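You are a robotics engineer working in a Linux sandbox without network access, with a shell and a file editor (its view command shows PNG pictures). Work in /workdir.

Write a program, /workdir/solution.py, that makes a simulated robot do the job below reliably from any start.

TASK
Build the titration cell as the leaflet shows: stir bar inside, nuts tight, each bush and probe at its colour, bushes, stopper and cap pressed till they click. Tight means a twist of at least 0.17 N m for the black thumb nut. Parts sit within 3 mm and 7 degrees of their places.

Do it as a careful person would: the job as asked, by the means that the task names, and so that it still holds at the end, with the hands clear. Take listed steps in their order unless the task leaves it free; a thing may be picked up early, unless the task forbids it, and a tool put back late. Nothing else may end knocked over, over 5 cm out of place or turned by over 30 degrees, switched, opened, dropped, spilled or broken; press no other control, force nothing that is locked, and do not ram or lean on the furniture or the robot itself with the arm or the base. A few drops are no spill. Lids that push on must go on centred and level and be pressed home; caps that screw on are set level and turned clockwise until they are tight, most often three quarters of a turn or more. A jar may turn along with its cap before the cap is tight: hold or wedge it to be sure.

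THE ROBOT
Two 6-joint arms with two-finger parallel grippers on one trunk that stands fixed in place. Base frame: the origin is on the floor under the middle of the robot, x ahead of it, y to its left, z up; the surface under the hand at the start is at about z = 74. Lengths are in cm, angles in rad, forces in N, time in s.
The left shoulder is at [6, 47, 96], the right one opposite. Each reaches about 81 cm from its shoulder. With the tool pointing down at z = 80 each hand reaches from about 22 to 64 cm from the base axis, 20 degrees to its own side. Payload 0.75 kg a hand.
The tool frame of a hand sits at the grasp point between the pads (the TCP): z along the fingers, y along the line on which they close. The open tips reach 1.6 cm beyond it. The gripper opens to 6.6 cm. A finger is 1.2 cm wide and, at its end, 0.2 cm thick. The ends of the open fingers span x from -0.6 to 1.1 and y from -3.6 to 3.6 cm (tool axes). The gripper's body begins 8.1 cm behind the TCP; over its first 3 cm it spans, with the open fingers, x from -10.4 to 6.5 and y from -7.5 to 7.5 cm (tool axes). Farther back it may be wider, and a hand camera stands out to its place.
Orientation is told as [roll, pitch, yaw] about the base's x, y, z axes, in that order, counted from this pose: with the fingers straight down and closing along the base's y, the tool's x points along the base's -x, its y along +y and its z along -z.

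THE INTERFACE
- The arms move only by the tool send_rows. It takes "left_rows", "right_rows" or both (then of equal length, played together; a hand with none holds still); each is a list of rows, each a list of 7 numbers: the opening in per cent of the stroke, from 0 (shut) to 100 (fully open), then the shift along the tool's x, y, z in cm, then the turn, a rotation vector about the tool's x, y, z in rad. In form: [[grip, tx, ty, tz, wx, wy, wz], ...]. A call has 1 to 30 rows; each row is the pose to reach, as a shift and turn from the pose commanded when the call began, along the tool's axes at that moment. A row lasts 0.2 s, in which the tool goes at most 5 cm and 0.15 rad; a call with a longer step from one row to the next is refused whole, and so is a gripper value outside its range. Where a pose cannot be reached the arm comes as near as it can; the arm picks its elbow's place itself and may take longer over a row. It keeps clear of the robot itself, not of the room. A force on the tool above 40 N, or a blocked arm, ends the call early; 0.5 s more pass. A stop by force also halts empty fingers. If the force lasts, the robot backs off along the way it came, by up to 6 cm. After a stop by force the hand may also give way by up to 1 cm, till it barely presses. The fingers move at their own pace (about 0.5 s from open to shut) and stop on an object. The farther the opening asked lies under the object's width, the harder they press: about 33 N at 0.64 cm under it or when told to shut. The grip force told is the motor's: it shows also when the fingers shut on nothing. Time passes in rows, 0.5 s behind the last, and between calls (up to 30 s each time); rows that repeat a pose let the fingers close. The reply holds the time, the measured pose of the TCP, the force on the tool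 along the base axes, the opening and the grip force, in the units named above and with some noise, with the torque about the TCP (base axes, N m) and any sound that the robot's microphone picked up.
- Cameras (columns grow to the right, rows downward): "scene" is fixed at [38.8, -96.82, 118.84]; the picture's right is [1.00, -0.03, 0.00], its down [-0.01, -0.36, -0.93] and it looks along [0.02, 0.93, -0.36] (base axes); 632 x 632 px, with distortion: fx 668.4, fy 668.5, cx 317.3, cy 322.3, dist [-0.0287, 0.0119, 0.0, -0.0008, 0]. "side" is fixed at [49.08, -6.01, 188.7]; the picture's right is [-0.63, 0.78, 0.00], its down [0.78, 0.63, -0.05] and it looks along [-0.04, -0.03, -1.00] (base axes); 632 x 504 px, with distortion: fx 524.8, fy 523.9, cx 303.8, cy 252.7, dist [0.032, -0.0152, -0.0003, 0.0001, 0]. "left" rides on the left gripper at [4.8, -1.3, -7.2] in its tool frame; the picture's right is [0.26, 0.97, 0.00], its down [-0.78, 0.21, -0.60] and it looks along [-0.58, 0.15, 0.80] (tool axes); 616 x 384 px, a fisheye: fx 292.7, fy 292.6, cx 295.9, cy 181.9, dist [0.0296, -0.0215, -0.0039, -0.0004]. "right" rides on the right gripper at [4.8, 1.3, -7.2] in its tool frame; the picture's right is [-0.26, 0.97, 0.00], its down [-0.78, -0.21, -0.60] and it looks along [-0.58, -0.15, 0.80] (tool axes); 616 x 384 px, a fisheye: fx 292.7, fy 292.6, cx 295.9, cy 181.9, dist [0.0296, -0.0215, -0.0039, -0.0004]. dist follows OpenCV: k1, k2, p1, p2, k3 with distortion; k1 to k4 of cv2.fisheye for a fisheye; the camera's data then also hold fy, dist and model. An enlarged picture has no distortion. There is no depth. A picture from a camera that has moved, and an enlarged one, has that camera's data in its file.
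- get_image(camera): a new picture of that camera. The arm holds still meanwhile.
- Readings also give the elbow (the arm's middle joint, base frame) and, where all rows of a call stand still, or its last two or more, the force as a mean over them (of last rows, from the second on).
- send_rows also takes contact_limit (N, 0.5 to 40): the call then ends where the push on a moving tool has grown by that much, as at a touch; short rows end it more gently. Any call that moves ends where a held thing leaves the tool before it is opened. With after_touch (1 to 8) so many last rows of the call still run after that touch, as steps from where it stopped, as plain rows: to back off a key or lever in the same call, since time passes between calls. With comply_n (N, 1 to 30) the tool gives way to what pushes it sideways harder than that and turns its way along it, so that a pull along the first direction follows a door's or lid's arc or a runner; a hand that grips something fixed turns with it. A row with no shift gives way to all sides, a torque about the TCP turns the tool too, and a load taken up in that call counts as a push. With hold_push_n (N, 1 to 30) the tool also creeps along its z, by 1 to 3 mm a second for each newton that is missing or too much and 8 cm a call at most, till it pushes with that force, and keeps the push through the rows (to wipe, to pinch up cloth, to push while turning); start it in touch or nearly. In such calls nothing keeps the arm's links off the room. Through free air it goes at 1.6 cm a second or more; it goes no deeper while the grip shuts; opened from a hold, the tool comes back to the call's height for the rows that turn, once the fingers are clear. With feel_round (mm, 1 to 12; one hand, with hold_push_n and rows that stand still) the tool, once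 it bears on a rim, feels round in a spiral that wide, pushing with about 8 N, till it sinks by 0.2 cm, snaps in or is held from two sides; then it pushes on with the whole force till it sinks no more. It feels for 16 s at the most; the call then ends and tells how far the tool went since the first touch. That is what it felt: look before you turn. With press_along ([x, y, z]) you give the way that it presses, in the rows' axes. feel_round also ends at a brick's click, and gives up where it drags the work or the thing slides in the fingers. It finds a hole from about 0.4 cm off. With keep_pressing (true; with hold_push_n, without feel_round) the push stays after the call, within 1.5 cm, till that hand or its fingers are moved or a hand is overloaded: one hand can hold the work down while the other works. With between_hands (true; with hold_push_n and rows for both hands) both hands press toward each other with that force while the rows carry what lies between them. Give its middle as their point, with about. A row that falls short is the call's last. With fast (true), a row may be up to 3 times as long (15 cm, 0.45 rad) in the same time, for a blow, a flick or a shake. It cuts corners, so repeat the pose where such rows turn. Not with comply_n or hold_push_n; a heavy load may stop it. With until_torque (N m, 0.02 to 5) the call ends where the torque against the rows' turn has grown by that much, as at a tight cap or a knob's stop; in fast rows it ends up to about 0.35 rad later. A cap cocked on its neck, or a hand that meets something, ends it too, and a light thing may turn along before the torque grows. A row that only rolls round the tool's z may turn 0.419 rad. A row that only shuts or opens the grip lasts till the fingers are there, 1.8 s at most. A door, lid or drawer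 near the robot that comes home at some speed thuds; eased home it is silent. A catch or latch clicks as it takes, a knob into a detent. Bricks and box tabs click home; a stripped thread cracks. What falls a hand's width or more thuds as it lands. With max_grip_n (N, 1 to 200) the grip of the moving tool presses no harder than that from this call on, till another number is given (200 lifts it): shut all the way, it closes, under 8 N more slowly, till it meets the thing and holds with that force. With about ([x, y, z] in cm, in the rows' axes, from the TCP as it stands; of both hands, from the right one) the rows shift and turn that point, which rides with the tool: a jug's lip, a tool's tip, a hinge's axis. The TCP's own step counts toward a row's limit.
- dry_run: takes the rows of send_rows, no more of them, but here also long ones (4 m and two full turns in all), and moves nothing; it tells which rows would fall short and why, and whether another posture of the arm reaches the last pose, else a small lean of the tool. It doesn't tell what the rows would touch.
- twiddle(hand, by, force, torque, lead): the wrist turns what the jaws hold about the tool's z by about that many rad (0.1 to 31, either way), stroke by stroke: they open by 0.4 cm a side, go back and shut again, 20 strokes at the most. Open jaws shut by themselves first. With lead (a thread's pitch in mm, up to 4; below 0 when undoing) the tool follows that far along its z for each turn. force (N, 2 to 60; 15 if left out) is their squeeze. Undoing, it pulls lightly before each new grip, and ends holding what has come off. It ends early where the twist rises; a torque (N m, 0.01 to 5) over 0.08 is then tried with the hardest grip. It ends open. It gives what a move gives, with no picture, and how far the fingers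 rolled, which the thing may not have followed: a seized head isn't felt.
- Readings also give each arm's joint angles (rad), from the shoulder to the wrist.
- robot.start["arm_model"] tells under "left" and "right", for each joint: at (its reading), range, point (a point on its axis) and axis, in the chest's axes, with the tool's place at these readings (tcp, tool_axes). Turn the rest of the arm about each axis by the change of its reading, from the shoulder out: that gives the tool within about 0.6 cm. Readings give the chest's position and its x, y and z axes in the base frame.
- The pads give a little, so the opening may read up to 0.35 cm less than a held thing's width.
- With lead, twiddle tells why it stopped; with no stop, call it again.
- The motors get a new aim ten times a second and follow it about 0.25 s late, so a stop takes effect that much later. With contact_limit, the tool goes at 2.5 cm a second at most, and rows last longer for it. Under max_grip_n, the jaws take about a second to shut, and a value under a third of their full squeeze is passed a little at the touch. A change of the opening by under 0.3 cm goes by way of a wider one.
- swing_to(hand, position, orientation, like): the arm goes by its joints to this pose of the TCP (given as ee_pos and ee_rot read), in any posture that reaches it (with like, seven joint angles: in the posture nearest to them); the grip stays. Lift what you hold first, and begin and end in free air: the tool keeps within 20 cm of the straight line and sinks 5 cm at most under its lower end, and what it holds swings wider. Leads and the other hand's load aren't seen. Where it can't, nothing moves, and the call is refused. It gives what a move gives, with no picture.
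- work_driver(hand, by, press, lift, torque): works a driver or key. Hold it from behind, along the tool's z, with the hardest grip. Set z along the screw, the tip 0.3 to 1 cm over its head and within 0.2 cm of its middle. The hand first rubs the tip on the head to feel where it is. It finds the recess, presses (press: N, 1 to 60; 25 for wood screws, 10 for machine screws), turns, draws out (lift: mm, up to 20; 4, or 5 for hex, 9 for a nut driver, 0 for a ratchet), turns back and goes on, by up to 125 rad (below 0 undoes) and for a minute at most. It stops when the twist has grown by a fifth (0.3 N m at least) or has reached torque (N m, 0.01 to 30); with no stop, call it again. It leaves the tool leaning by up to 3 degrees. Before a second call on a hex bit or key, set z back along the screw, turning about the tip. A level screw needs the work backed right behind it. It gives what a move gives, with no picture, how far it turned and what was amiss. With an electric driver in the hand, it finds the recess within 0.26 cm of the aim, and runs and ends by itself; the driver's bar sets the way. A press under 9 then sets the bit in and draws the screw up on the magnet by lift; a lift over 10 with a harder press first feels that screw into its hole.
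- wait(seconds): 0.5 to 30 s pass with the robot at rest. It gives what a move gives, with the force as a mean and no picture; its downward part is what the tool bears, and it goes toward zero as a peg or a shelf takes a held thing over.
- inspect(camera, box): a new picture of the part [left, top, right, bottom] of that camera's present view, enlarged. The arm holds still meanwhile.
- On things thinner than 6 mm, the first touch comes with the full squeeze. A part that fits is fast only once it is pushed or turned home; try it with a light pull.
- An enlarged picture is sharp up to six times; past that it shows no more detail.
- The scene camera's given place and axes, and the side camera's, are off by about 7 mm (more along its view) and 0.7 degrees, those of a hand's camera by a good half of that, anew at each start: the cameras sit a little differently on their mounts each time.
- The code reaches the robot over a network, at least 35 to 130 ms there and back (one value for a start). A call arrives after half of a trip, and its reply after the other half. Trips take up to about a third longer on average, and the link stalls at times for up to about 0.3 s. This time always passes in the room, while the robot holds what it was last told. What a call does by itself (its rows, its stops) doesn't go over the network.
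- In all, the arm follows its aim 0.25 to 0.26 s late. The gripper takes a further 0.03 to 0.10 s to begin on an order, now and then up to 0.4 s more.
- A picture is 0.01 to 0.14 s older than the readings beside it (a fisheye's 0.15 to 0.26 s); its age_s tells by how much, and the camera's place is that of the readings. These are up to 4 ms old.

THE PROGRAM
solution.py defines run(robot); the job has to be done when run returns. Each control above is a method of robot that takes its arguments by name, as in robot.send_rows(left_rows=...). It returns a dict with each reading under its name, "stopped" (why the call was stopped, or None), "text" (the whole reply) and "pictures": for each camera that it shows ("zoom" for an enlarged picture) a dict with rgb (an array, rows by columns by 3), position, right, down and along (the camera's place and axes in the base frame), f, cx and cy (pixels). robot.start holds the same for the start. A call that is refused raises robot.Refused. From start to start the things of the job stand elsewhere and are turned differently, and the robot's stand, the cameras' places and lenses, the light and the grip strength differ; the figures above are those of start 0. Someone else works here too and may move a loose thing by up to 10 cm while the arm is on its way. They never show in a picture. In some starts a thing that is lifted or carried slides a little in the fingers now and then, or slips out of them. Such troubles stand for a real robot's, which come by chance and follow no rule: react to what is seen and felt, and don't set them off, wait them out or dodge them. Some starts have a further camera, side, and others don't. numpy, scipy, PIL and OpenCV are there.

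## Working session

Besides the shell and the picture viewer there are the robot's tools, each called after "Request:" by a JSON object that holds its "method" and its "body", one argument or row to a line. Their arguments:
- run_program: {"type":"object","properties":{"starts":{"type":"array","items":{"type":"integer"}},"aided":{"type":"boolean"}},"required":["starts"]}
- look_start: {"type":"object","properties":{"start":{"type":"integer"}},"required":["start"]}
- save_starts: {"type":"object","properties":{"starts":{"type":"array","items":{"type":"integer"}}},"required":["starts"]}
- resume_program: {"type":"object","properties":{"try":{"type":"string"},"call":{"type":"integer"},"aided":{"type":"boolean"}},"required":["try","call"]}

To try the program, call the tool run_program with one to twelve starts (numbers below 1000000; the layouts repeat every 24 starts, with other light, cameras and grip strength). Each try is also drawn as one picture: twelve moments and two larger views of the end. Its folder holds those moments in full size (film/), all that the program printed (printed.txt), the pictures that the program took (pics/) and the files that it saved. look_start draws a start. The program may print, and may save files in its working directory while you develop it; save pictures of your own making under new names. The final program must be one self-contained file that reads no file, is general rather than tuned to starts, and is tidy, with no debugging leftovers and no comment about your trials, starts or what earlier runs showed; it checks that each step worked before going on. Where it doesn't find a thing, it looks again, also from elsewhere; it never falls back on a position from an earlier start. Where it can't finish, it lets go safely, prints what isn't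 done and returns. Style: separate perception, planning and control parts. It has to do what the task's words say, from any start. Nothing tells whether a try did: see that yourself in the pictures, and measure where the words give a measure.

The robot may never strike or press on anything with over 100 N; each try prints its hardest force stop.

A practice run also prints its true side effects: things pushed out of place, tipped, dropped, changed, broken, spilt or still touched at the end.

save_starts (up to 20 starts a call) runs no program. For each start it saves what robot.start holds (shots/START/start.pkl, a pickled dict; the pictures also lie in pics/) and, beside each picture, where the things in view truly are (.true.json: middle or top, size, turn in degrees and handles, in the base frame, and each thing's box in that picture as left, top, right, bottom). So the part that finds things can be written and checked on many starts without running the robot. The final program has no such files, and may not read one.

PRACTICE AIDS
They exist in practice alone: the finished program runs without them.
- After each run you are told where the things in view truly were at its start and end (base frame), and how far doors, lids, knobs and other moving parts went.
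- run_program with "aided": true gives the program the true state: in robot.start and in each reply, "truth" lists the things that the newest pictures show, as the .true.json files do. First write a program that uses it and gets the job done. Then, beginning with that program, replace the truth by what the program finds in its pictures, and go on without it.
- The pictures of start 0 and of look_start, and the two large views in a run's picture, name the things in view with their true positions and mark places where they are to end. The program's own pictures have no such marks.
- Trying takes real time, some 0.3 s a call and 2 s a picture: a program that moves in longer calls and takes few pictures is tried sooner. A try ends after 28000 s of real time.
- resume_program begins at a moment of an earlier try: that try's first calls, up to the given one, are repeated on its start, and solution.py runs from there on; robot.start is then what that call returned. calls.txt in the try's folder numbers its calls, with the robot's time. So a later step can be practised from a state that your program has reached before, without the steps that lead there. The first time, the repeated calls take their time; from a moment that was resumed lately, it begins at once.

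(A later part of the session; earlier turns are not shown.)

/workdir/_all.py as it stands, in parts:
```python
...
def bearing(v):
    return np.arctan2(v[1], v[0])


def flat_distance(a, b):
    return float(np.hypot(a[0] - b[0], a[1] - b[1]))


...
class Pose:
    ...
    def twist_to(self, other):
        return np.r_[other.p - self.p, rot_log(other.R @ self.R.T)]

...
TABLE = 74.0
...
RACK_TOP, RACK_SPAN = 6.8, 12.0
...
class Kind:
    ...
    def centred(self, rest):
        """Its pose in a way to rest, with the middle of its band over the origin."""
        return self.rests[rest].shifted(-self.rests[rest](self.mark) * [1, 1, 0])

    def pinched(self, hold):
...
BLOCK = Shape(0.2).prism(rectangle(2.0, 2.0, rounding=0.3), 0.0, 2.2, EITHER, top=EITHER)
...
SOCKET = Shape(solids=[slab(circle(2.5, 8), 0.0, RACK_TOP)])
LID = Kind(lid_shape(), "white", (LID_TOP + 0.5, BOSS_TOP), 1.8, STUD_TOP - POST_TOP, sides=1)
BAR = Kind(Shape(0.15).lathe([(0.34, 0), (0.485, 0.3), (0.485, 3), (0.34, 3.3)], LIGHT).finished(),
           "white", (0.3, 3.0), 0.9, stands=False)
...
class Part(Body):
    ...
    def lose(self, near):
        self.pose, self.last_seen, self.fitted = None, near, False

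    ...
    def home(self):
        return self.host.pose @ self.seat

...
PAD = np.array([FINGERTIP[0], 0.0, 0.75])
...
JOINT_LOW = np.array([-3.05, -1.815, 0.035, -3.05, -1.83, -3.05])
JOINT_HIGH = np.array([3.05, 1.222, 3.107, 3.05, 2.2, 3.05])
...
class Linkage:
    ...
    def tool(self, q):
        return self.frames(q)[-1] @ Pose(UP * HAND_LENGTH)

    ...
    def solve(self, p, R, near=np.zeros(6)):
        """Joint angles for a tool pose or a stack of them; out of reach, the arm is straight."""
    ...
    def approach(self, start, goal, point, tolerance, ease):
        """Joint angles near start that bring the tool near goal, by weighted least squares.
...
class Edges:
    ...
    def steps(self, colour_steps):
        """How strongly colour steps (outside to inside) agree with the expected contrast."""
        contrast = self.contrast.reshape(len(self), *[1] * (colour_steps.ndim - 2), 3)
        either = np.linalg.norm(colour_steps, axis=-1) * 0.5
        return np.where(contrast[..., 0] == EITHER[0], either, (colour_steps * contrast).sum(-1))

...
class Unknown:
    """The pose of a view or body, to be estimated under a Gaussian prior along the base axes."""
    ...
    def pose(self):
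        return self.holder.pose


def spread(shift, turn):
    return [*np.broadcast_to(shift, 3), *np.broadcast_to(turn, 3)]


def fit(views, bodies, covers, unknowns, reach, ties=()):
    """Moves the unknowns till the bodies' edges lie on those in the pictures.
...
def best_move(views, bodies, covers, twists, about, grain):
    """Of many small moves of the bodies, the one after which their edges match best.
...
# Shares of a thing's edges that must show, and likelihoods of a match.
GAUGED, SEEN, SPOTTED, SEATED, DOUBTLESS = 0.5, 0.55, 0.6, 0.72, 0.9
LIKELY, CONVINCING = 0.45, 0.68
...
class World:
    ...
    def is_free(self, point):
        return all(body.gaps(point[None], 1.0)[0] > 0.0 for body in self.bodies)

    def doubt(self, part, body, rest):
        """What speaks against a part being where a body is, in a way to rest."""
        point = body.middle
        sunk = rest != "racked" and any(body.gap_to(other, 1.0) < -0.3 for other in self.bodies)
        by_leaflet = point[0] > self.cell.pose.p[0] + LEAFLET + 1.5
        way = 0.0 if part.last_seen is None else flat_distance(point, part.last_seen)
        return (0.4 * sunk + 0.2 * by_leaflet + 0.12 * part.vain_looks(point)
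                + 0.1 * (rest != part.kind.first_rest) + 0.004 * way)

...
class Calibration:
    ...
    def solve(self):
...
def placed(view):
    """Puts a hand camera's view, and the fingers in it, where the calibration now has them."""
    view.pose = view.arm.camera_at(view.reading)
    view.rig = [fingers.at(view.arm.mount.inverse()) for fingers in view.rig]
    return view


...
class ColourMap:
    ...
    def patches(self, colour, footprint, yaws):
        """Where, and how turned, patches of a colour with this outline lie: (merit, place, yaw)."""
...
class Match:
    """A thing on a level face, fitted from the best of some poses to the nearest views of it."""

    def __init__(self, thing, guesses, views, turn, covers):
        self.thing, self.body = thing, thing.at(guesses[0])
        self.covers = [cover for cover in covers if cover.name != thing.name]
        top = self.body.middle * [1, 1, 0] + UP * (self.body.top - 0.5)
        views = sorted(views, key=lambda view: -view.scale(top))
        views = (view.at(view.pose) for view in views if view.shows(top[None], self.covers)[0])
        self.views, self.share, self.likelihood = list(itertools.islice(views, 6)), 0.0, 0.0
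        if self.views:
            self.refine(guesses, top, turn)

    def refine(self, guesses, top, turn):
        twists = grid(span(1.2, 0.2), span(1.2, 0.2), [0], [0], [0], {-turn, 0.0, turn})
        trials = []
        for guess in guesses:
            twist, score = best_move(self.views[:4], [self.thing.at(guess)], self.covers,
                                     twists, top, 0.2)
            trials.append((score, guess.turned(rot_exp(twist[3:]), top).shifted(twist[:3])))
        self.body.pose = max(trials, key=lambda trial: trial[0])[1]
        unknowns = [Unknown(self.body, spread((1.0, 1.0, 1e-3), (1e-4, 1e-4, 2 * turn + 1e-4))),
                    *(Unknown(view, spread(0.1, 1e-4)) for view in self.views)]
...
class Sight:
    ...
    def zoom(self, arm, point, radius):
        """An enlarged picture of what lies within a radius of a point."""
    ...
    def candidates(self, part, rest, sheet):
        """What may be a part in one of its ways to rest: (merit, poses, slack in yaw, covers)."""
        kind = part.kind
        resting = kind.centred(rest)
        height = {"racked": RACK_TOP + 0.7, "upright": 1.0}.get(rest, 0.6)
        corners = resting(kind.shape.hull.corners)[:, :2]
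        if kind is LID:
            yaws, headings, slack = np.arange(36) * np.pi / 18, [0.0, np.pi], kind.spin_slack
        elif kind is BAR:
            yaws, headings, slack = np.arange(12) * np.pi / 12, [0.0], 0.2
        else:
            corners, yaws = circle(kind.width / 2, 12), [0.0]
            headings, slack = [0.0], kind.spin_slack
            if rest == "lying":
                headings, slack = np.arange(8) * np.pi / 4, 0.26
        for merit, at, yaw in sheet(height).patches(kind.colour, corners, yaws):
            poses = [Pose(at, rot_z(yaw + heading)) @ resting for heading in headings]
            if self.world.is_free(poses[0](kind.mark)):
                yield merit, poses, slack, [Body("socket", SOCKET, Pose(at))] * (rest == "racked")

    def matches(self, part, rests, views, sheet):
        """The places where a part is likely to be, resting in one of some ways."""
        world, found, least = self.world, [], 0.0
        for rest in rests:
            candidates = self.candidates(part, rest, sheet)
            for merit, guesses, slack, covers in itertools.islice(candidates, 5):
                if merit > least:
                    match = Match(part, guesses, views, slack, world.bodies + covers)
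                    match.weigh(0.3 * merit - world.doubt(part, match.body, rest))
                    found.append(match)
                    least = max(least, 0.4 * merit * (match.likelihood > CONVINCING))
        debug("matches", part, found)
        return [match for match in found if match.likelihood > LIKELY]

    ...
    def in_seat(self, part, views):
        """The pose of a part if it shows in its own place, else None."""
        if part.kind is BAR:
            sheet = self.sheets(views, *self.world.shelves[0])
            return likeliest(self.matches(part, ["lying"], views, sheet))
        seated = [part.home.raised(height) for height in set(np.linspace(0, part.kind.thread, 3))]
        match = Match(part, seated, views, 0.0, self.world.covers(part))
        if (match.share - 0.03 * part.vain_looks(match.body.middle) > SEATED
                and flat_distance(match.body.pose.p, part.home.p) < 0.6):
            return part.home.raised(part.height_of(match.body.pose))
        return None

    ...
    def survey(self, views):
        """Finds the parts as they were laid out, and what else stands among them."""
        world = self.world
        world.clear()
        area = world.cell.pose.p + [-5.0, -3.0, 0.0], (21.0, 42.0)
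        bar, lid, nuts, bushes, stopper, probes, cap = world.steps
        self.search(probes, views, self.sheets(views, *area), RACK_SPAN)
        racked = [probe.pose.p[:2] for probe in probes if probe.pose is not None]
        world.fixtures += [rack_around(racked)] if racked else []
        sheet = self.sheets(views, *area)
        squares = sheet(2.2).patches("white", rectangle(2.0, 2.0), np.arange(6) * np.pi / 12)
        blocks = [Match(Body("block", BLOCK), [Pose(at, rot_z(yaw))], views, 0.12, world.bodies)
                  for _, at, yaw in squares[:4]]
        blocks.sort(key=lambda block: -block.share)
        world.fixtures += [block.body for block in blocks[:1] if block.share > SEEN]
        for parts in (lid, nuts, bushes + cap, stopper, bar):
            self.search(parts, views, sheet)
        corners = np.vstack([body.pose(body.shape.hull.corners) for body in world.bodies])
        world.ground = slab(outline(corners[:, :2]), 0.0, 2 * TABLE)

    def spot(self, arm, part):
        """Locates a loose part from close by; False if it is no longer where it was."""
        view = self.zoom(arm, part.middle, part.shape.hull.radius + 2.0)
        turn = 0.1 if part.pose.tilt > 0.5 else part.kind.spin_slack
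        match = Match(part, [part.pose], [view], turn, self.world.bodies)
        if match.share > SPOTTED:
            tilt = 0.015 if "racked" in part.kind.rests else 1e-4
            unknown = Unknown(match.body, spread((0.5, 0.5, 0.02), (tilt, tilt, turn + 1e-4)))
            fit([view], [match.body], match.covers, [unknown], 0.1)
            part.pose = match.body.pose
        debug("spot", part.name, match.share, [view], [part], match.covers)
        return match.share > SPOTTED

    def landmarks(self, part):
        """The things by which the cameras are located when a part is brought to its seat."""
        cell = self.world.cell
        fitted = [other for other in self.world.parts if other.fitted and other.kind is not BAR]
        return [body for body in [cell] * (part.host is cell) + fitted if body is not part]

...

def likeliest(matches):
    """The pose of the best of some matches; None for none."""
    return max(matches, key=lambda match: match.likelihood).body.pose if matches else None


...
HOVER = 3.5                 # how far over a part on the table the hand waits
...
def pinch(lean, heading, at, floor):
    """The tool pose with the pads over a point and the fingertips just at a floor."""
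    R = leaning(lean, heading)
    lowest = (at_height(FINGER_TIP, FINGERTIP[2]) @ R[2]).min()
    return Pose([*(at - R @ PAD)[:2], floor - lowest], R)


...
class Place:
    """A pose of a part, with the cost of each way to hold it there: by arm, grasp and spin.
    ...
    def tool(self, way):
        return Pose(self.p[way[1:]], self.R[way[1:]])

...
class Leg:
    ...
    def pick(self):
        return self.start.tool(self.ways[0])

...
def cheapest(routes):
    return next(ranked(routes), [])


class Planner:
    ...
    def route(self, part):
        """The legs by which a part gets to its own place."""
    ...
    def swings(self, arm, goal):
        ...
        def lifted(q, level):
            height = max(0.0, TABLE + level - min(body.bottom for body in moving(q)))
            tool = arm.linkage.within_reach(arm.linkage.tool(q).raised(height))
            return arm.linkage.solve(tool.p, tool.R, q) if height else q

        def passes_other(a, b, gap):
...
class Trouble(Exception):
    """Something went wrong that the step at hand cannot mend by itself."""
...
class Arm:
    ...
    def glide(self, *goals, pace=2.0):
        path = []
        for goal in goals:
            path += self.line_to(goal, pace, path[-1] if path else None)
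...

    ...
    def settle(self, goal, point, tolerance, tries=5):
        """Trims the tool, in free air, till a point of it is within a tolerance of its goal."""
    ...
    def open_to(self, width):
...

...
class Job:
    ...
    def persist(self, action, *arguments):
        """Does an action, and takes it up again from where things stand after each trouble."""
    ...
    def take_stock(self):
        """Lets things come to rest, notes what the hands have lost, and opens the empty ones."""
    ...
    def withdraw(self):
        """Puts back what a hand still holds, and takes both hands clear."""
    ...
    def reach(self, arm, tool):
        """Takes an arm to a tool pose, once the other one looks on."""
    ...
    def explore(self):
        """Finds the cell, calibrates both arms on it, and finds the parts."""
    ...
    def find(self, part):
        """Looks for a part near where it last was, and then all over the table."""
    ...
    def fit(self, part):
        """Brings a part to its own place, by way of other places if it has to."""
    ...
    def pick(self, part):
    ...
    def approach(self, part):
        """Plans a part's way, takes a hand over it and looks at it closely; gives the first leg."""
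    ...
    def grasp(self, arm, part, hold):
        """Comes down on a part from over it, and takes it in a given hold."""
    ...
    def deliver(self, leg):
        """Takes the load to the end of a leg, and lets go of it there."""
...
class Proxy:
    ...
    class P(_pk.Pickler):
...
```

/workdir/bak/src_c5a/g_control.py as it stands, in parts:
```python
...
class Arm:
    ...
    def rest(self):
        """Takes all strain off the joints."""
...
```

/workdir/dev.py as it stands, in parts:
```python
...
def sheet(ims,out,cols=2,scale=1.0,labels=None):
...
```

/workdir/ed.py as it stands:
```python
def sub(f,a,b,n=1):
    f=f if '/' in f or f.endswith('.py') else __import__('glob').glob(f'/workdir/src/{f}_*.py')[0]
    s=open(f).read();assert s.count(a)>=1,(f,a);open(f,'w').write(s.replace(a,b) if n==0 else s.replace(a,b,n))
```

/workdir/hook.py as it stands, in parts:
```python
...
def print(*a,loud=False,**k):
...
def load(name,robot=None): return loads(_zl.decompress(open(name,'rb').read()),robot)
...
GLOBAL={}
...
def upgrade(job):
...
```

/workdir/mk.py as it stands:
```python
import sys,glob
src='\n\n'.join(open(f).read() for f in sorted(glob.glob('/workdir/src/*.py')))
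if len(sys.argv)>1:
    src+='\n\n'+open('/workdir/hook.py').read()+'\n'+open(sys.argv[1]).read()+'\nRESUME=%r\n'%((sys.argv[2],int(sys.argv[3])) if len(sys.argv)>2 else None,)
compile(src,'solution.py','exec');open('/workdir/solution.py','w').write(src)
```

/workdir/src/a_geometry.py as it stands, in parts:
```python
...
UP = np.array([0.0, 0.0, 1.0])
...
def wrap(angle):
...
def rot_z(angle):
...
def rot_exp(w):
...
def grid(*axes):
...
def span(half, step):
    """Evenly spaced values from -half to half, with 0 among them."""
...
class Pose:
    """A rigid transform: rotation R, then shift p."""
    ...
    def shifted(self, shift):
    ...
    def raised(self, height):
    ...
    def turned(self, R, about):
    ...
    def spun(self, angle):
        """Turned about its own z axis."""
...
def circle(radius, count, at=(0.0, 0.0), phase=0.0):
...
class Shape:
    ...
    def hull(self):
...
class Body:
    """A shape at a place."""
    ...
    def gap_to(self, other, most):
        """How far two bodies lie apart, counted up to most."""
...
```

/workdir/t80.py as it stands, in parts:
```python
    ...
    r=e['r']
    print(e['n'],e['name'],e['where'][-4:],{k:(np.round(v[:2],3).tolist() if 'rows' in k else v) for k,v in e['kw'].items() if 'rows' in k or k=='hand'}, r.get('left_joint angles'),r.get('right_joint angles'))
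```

```bash
cd /workdir && export OMP_NUM_THREADS=1 && cp -r src bak/src_c16a && cat > e3.py <<'EOF'
from ed import sub
sub('b','''        """Its pose in a way to rest, with the middle of its band over the origin."""
        return self.rests[rest].shifted(-self.rests[rest](self.mark) * [1, 1, 0])
''','''        """Its pose in a way to rest, with the middle of its colour over the origin."""
        middle = UP * self.length / 2 if self.stands else self.mark
        return self.rests[rest].shifted(-self.rests[rest](middle) * [1, 1, 0])
''')
sub('e','''    """A thing on a level face, fitted from the best of some poses to the nearest views of it."""

    def __init__(self, thing, guesses, views, turn, covers):
        self.thing, self.body = thing, thing.at(guesses[0])
''','''    """A thing on a level face, fitted from a rough pose to the nearest views of it."""

    def __init__(self, thing, guess, turn, views, covers):
        self.thing, self.body, self.turn = thing, thing.at(guess), turn
''')
sub('e','''            self.refine(guesses, top, turn)

    def refine(self, guesses, top, turn):
        twists = grid(span(1.2, 0.2), span(1.2, 0.2), [0], [0], [0], {-turn, 0.0, turn})
        trials = []
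        for guess in guesses:
            twist, score = best_move(self.views[:4], [self.thing.at(guess)], self.covers,
                                     twists, top, 0.2)
            trials.append((score, guess.turned(rot_exp(twist[3:]), top).shifted(twist[:3])))
        self.body.pose = max(trials, key=lambda trial: trial[0])[1]
''','''            self.refine(top, turn)

    def refine(self, top, turn):
        twists = grid(span(1.2, 0.2), span(1.2, 0.2), [0], [0], [0], {-turn, 0.0, turn})
        twist, _ = best_move(self.views[:4], [self.body], self.covers, twists, top, 0.2)
        self.body.pose = self.body.pose.turned(rot_exp(twist[3:]), top).shifted(twist[:3])
''')
sub('e','''        """What may be a part in one of its ways to rest: (merit, poses, slack in yaw, covers)."""
        kind = part.kind
        resting = kind.centred(rest)
        height = {"racked": RACK_TOP + 0.7, "upright": 1.0}.get(rest, 0.6)
        corners = resting(kind.shape.hull.corners)[:, :2]
        if kind is LID:
            yaws, headings, slack = np.arange(36) * np.pi / 18, [0.0, np.pi], kind.spin_slack
        elif kind is BAR:
            yaws, headings, slack = np.arange(12) * np.pi / 12, [0.0], 0.2
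        else:
            corners, yaws = circle(kind.width / 2, 12), [0.0]
            headings, slack = [0.0], kind.spin_slack
            if rest == "lying":
                headings, slack = np.arange(8) * np.pi / 4, 0.26
        for merit, at, yaw in sheet(height).patches(kind.colour, corners, yaws):
            poses = [Pose(at, rot_z(yaw + heading)) @ resting for heading in headings]
            if self.world.is_free(poses[0](kind.mark)):
                yield merit, poses, slack, [Body("socket", SOCKET, Pose(at))] * (rest == "racked")
''','''        """Where a part may be in one of its ways to rest: (merit, pose of the spot under it)."""
        kind, resting = part.kind, part.kind.centred(rest)
        height = {"racked": RACK_TOP + 0.7, "upright": 1.0}.get(rest, 0.6)
        corners, yaws = circle(kind.width / 2, 12), [0.0]
        if kind in (LID, BAR):
            corners = resting(kind.shape.hull.corners)[:, :2]
            yaws = np.arange(36) * np.pi / 18 if kind is LID else np.arange(12) * np.pi / 12
        for merit, at, yaw in sheet(height).patches(kind.colour, corners, yaws):
            if self.world.is_free(at + UP * resting(kind.mark)):
                yield merit, Pose(at, rot_z(yaw))
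''')
sub('e','''            candidates = self.candidates(part, rest, sheet)
            for merit, guesses, slack, covers in itertools.islice(candidates, 5):
                if merit > least:
                    match = Match(part, guesses, views, slack, world.bodies + covers)
''','''            for merit, spot in itertools.islice(self.candidates(part, rest, sheet), 5):
                covers = world.bodies + [Body("socket", SOCKET, spot)] * (rest == "racked")
                for guess in rested_guesses(part.kind, rest, spot) if merit > least else []:
                    match = Match(part, *guess, views, covers)
''')
sub('e','''        seated = [part.home.raised(height) for height in set(np.linspace(0, part.kind.thread, 3))]
        match = Match(part, seated, views, 0.0, self.world.covers(part))
''','''        match = closest(Match(part, part.home.raised(height), 0.0, views, self.world.covers(part))
                        for height in set(np.linspace(0, part.kind.thread, 3)))
''')
sub('e','''        blocks = [Match(Body("block", BLOCK), [Pose(at, rot_z(yaw))], views, 0.12, world.bodies)''','''        blocks = [Match(Body("block", BLOCK), Pose(at, rot_z(yaw)), 0.12, views, world.bodies)''')
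sub('e','''        """Locates a loose part from close by; False if it is no longer where it was."""
        view = self.zoom(arm, part.middle, part.shape.hull.radius + 2.0)
        turn = 0.1 if part.pose.tilt > 0.5 else part.kind.spin_slack
        match = Match(part, [part.pose], [view], turn, self.world.bodies)
        if match.share > SPOTTED:
            tilt = 0.015 if "racked" in part.kind.rests else 1e-4
            unknown = Unknown(match.body, spread((0.5, 0.5, 0.02), (tilt, tilt, turn + 1e-4)))
            fit([view], [match.body], match.covers, [unknown], 0.1)
''','''        """Locates a loose part from close by; False if it is no longer where it was.

        One that hardly matches may have tipped over, or have been mistaken from afar.
        """
        view, kind = self.zoom(arm, part.middle, part.shape.hull.radius + 2.0), part.kind
        turn = 0.1 if part.pose.tilt > 0.5 else kind.spin_slack
        match = Match(part, part.pose, turn, [view], self.world.bodies)
        if match.share < SEATED and kind.stands:
            under = Pose([*part.middle[:2], part.bottom], rot_z(part.pose.yaw))
            other = closest(Match(part, *guess, [view], self.world.bodies) for rest in kind.rests
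                            for guess in rested_guesses(kind, rest, under))
            match = other if other.share > PLAIN else match
        if match.share > SPOTTED:
            tilt = 0.015 if "racked" in kind.rests else 1e-4
            deviations = spread((0.5, 0.5, 0.02), (tilt, tilt, match.turn + 1e-4))
            fit([view], [match.body], match.covers, [Unknown(match.body, deviations)], 0.1)
''')
sub('e','''GAUGED, SEEN, SPOTTED, SEATED, DOUBTLESS = 0.5, 0.55, 0.6, 0.72, 0.9''','''GAUGED, SEEN, SPOTTED, SEATED, PLAIN, DOUBTLESS = 0.5, 0.55, 0.6, 0.72, 0.82, 0.9''')
sub('e','''def likeliest(matches):''','''def rested_guesses(kind, rest, spot):
    """Rough poses of a part that rests on a spot, each with how far it may be off in its turn."""
    headings, turn = [0.0, np.pi] if kind is LID else [0.0], kind.spin_slack
    if rest == "lying":
        headings, turn = ([0.0], 0.2) if kind is BAR else (np.arange(8) * np.pi / 4, 0.26)
    return [(spot.spun(heading) @ kind.centred(rest), turn) for heading in headings]


def closest(matches):
    return max(matches, key=lambda match: match.share)


def likeliest(matches):''')
sub('e','''        point = body.middle
        sunk = rest != "racked" and any(body.gap_to(other, 1.0) < -0.3 for other in self.bodies)
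''','''        point, is_upset = body.middle, rest != part.kind.first_rest
        overlap = -min(body.gap_to(other, 1.0) for other in self.bodies)
        sunk = rest != "racked" and overlap > (0.6 if is_upset else 0.3)
''')
sub('e','''                + 0.1 * (rest != part.kind.first_rest) + 0.004 * way)''','''                + 0.1 * is_upset + 0.004 * way)''')
sub('f','''            return arm.linkage.solve(tool.p, tool.R, q) if height else q
''','''            step = wrap(arm.linkage.solve(tool.p, tool.R, q) - q)
            return np.clip(q + step, JOINT_LOW + 0.03, JOINT_HIGH - 0.03) if height else q
''')
EOF
python3 e3.py; grep -n "def spun" -A4 src/a_geometry.py; grep -n "def yaw" -A3 src/a_geometry.py;  grep -n "def bottom" -A3 src/a_geometry.py; grep -n "def gap_to" -A14 src/a_geometry.py; grep -n "centred" src/*.py; grep -ln "survey" t*.py | tr '\n' ' '; cat t97.py
```

```text
115:    def spun(self, angle):
116-        """Turned about its own z axis."""
117-        return Pose(self.p, self.R @ rot_z(angle))
118-
119-    def toward(self, other, share):
134:    def yaw(self):
135-        return bearing(self.R[:, 0])
136-
137-
308:    def bottom(self):
309-        return self.pose(self.shape.hull.corners)[:, 2].min()
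310-
311-    def gaps(self, points, most):
322:    def gap_to(self, other, most):
323-        """How far two bodies lie apart, counted up to most."""
324-        pairs = (self, other), (other, self)
325-        for a, b in pairs:
326-            if a.shape.hull.distance((b.middle - a.pose.p) @ a.pose.R) > b.shape.hull.radius + most:
327-                return most
328-        return min(a.gaps(b.pose(b.shape.skin), most).min() for a, b in pairs)
329-
330-    def hides(self, eye, points, grow):
331-        hidden = np.zeros(len(points), bool)
332-        eye, points = (eye - self.pose.p) @ self.pose.R, (points - self.pose.p) @ self.pose.R
333-        rays = unit(points - eye)
334-
335-        def in_line(solid):
336-            offset = solid.middle - eye
src/b_things.py:111:    def centred(self, rest):
src/e_perception.py:287:        kind, resting = part.kind, part.kind.centred(rest)
src/e_perception.py:470:    return [(spot.spun(heading) @ kind.centred(rest), turn) for heading in headings]
src/f_planning.py:268:        return [Place(self, part, (pose @ BAR.centred("lying")).raised(fall),
t10.py t41.py t56.py t58.py t70.py t71.py t72.py # replay of the calibration of a clean run: python3 t97.py RUN [rounds]
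import sys,glob,pickle,json,numpy as np
from dev import *
import _all
S=pickle.load(open('shots/272/start.pkl','rb'))
class R:
    Refused=RuntimeError
def job_of(run):
    d=f'runs/{run}/pics/'
    fs=[f for f in sorted(glob.glob(d+'*.png'),key=lambda f:int(f.split('/')[-1].split('_')[0])) if '/000_' not in f]
    r=R();r.start=dict(S);job=Job(r)
    for a in job.arms: job.sight.lenses[a]=lv(d+f'000_{a.side}.png')
    return job,fs
def hand(job,f):
    arm=job.arms['right' in f.split('/')[-1]];p=pic(f);v=View(p)
    t=v.told@arm.told_mount.inverse()
    arm.reading=arm.linkage.solve(t.p,t.R)
    return job.sight.hand_view(arm,p)
if __name__=='__main__':
    job,fs=job_of(sys.argv[1]);cal=job.sight.calibration
    k=0
    for rnd in range(int(sys.argv[2]) if len(sys.argv)>2 else 1):
        job.sight.find_cell(lv(fs[k]),0.012);k+=1
        print('cell',job.world.cell.pose.p,np.degrees(rot_log(job.world.cell.pose.R)))
        for arm in job.arms:
            if arm.side not in fs[k]: break
            own=[hand(job,f) for f in fs[k:k+9]];k+=9
            cal.learn(arm,own)
            print(arm.side,[int(v in cal.samples) for v in own],'mount',arm.told_mount.twist_to(arm.mount),'offs',np.degrees(arm.offsets),job.world.cell.pose.p,np.degrees(rot_log(job.world.cell.pose.R)))
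```

```bash
cd /workdir && export OMP_NUM_THREADS=1 && cat > e3.py <<'EOF'
from ed import sub
sub('h','''        leg = self.approach(part)
        if np.linalg.norm(leg.start.pose.twist_to(part.pose)[3:]) > 0.15:
            leg = self.approach(part)
        part.tried''','''        for leeway in (0.15, 0.7):
            leg = self.approach(part)
            if np.linalg.norm(leg.start.pose.twist_to(part.pose)[3:]) < leeway:
                break
        else:
            raise Trouble(f"the {part.name} seems turned another way at each look")
        part.tried''')
sub('f','for along in (-0.6, -0.3, 0.3)]','for along in (-0.85, -0.55, -0.25, 0.25)]')
EOF
python3 e3.py; cat > t103.py <<'EOF'
from dev import *
import time
GLOBAL['quiet']=1
fs=sorted(glob.glob('runs/03[25]_*/explore.bin')+glob.glob('runs/04[3]_*/explore.bin')+glob.glob('runs/05[13]_*/explore.bin'))
for f in fs[int(sys.argv[1])::2]:
    try:
        job=load(f);ref=load(sorted(glob.glob(os.path.dirname(f)+'/state_*.bin'))[0])
    except Exception as e: print(f,'cannot load',str(e)[:50]);continue
    upgrade(job)
    t=time.time();job.sight.survey([placed(v) for v in job.views]);out=[]
    for p,r in zip(job.world.parts,ref.world.parts):
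        if p.pose is None or r.pose is None:
            if (p.pose is None)!=(r.pose is None): out.append((p.name,'new' if r.pose is None else 'LOST'))
        else:
            d=np.linalg.norm(p.middle-r.middle);a=np.linalg.norm(p.pose.twist_to(r.pose)[3:])
            if d>0.15 or (a>0.05 and p.kind in (LID,BAR)): out.append((p.name,round(d,2),round(a,2)))
    print(f.split('/')[1],'%.0fs'%(time.time()-t),out,flush=True)
EOF
sed -n '/^def upgrade/,$p' hook.py; (timeout 560 python3 t103.py 0 > o1.txt 2>&1 &  timeout 560 python3 t103.py 1 > o2.txt 2>&1; wait); cat o1.txt o2.txt | cut -c1-200
```

```text
def upgrade(job):
    job.views=None;job.sight.calibration=None
    for a,b in zip(job.arms,job.arms[::-1]):
        a.other=b
        for k,v in dict(trim=np.zeros((2,6)),load=None,hold=None).items(): a.__dict__.setdefault(k,v)
    for p in job.world.parts: p.__dict__.setdefault('last_seen',None)
    return {p.name:p for p in job.world.parts}
Traceback (most recent call last):
  File "/workdir/t103.py", line 10, in <module>
    t=time.time();job.sight.survey([placed(v) for v in job.views]);out=[]
                                                       ^^^^^^^^^
TypeError: 'NoneType' object is not iterable
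Traceback (most recent call last):
  File "/workdir/t103.py", line 10, in <module>
    t=time.time();job.sight.survey([placed(v) for v in job.views]);out=[]
                                                       ^^^^^^^^^
TypeError: 'NoneType' object is not iterable
```

```bash
cd /workdir && export OMP_NUM_THREADS=1 && sed -i "s/    upgrade(job)/    for p in job.world.parts: p.__dict__.setdefault('mirages',[])/" t103.py; (timeout 560 python3 t103.py 0 > o1.txt 2>&1 &  timeout 560 python3 t103.py 1 > o2.txt 2>&1; wait); cat o1.txt o2.txt | cut -c1-200
```

```text
032_start30 8s []
032_start33 6s []
032_start36 7s []
032_start38 10s []
032_start41 9s []
032_start46 9s []
035_start28 10s []
035_start32 8s []
035_start39 9s []
035_start44 6s []
035_start47 7s [('stir bar', np.float64(0.2), np.float64(0.0))]
043_start25 10s []
043_start27 7s []
043_start30 6s []
043_start33 8s []
043_start39 10s []
043_start47 9s []
051_start270 9s []
051_start281 7s []
051_start287 7s []
053_start270 7s []
053_start279 8s []
053_start287 9s []
032_start31 8s []
032_start35 9s []
032_start37 8s []
032_start40 10s []
032_start42 9s []
035_start26 10s []
035_start29 9s []
035_start34 8s []
035_start43 7s []
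035_start45 7s []
043_start24 10s []
043_start26 9s []
043_start29 8s []
043_start32 10s []
043_start38 9s []
043_start42 9s []
051_start265 7s []
051_start279 7s []
051_start284 8s []
053_start265 8s []
053_start276 8s []
053_start284 9s []
```

```bash
cd /workdir && cat > x/cramped.py <<'EOF'
VERBOSE={'grip'};SAVE_GAUGE=False
def main(job):
    job.persist(job.explore);P=job.planner;W=job.world
    block=[b for b in W.fixtures if b.name=='block'][0]
    rng=np.random.default_rng(int(abs(sum(job.link.start['left_joint angles'])*1e4)))
    def truth(part):
        T=job.robot.get_image(camera='scene').get('truth') or []
        key={'stir bar':'stir'}.get(part.name,part.name.replace(' bush',' port'))
        return [(t['centre'],t['tilt']) for t in T if key in t['name']]
    bush,*rest=sorted(W.steps[3],key=lambda p:flat_distance(p.middle,block.middle))
    for part,wall in ((bush,block),(rest[int(rng.integers(4))],W.cell),([W.steps[4][0],W.steps[0][0]][int(rng.integers(2))],W.cell)):
        kind=part.kind;pointing=rng.random()<0.35
        sides=[(block.pose.p+rot_z(block.pose.yaw+k*np.pi/2)@[2,0,0],block.pose.yaw+k*np.pi/2) for k in range(4)] if wall is block else [(W.cell.pose([-6.15,y,0]),np.pi) for y in (-6,-2,2,6)]+[(W.cell.pose([x,s*9.12,0]),s*np.pi/2) for x in (-3,2) for s in (1,-1)]
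        def setup():
            if any(a.load for a in job.arms): job.deliver(part.leg);return part.leg
            if part.pose is None: job.find(part)
            start=Place(P,part,part.pose,HOVER);ends=[]
            for foot,h in sides:
                at=foot+rot_z(h)@[4.5,0,0]
                if min(flat_distance(b.middle,q) -b.shape.hull.radius for b in W.bodies if b is not part and b is not wall and b is not W.cell for q in (foot,at,at+rot_z(h)@[2,0,0]))<2.5: continue
                for t in ((0,np.pi) if pointing else (np.pi/2,-np.pi/2)):
                    e=Place(P,part,Pose(at,rot_z(h+t))@kind.centred('lying'),HOVER);e.h=h;e.foot=foot;ends.append(e)
            legs=cheapest([[start,e] for e in ends])
            if not legs: return None
            leg=part.leg=legs[0];arm=leg.arm
            job.reach(arm,leg.pick.raised(HOVER));arm.open_to(leg.opening)
            if not job.sight.spot(arm,part): part.lose(part.middle);raise Trouble('setup: moved')
            job.grasp(arm,part,leg.hold);arm.glide(arm.tool.raised(HOVER));job.deliver(leg)
            return leg
        leg=job.persist(setup)
        if leg is None: print('no setup',part.name,loud=True);continue
        h,foot=leg.end.h,leg.end.foot;d=rot_z(h)[:,0];size=(kind.length if pointing else kind.width)+(0.55 if wall is block else 0.9)
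        arm=min(job.arms,key=lambda a:flat_distance(a.linkage.shoulder,foot))
        hh=bearing(foot-arm.linkage.shoulder);hh=hh+wrap(2*(h+np.pi/2-hh))/2
        a=pinch(0,hh,foot+d*7.5,TABLE+0.35);b=pinch(0,hh,foot+d*max(size,2.2*(wall is not block)),TABLE+0.35)
        try:
            job.reach(arm,a.raised(4));arm.open_to(0.0);arm.glide(a.raised(1),a);arm.settle(a,PAD,spread(0.15,0.03));arm.glide(b,pace=0.3);arm.glide(b.shifted(d*0.3),b.shifted(d*0.3).raised(5));arm.open_to(3)
        except Trouble as t: print('setup trouble',t,loud=True);job.take_stock()
        print('SET',part.name,'pointing' if pointing else 'parallel',truth(part),wall.name,loud=True)
        part.lose(foot+d*3)
        def out():
            for _ in range(10):
                if any(a.load for a in job.arms): job.deliver(part.leg);print('  moved',truth(part),'meant',part.middle)
                elif part.pose is None: job.find(part);print('  found',part.middle,'gap %.1f'%part.gap_to(wall,9),loud=True)
                else:
                    legs=P.route(part)
                    if len(legs)==1: print('  FREE',truth(part),part.middle,loud=True);return
                    job.pick(part);print('  picked','route' if legs else 'WAYOUT',part.leg.arm.width,loud=True)
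        try: job.persist(out)
        except Trouble as t: print('  FAILED',t,loud=True)
    job.withdraw()
ATTEMPTS=5
EOF
python3 mk.py x/cramped.py
```

```text
(no output)
```

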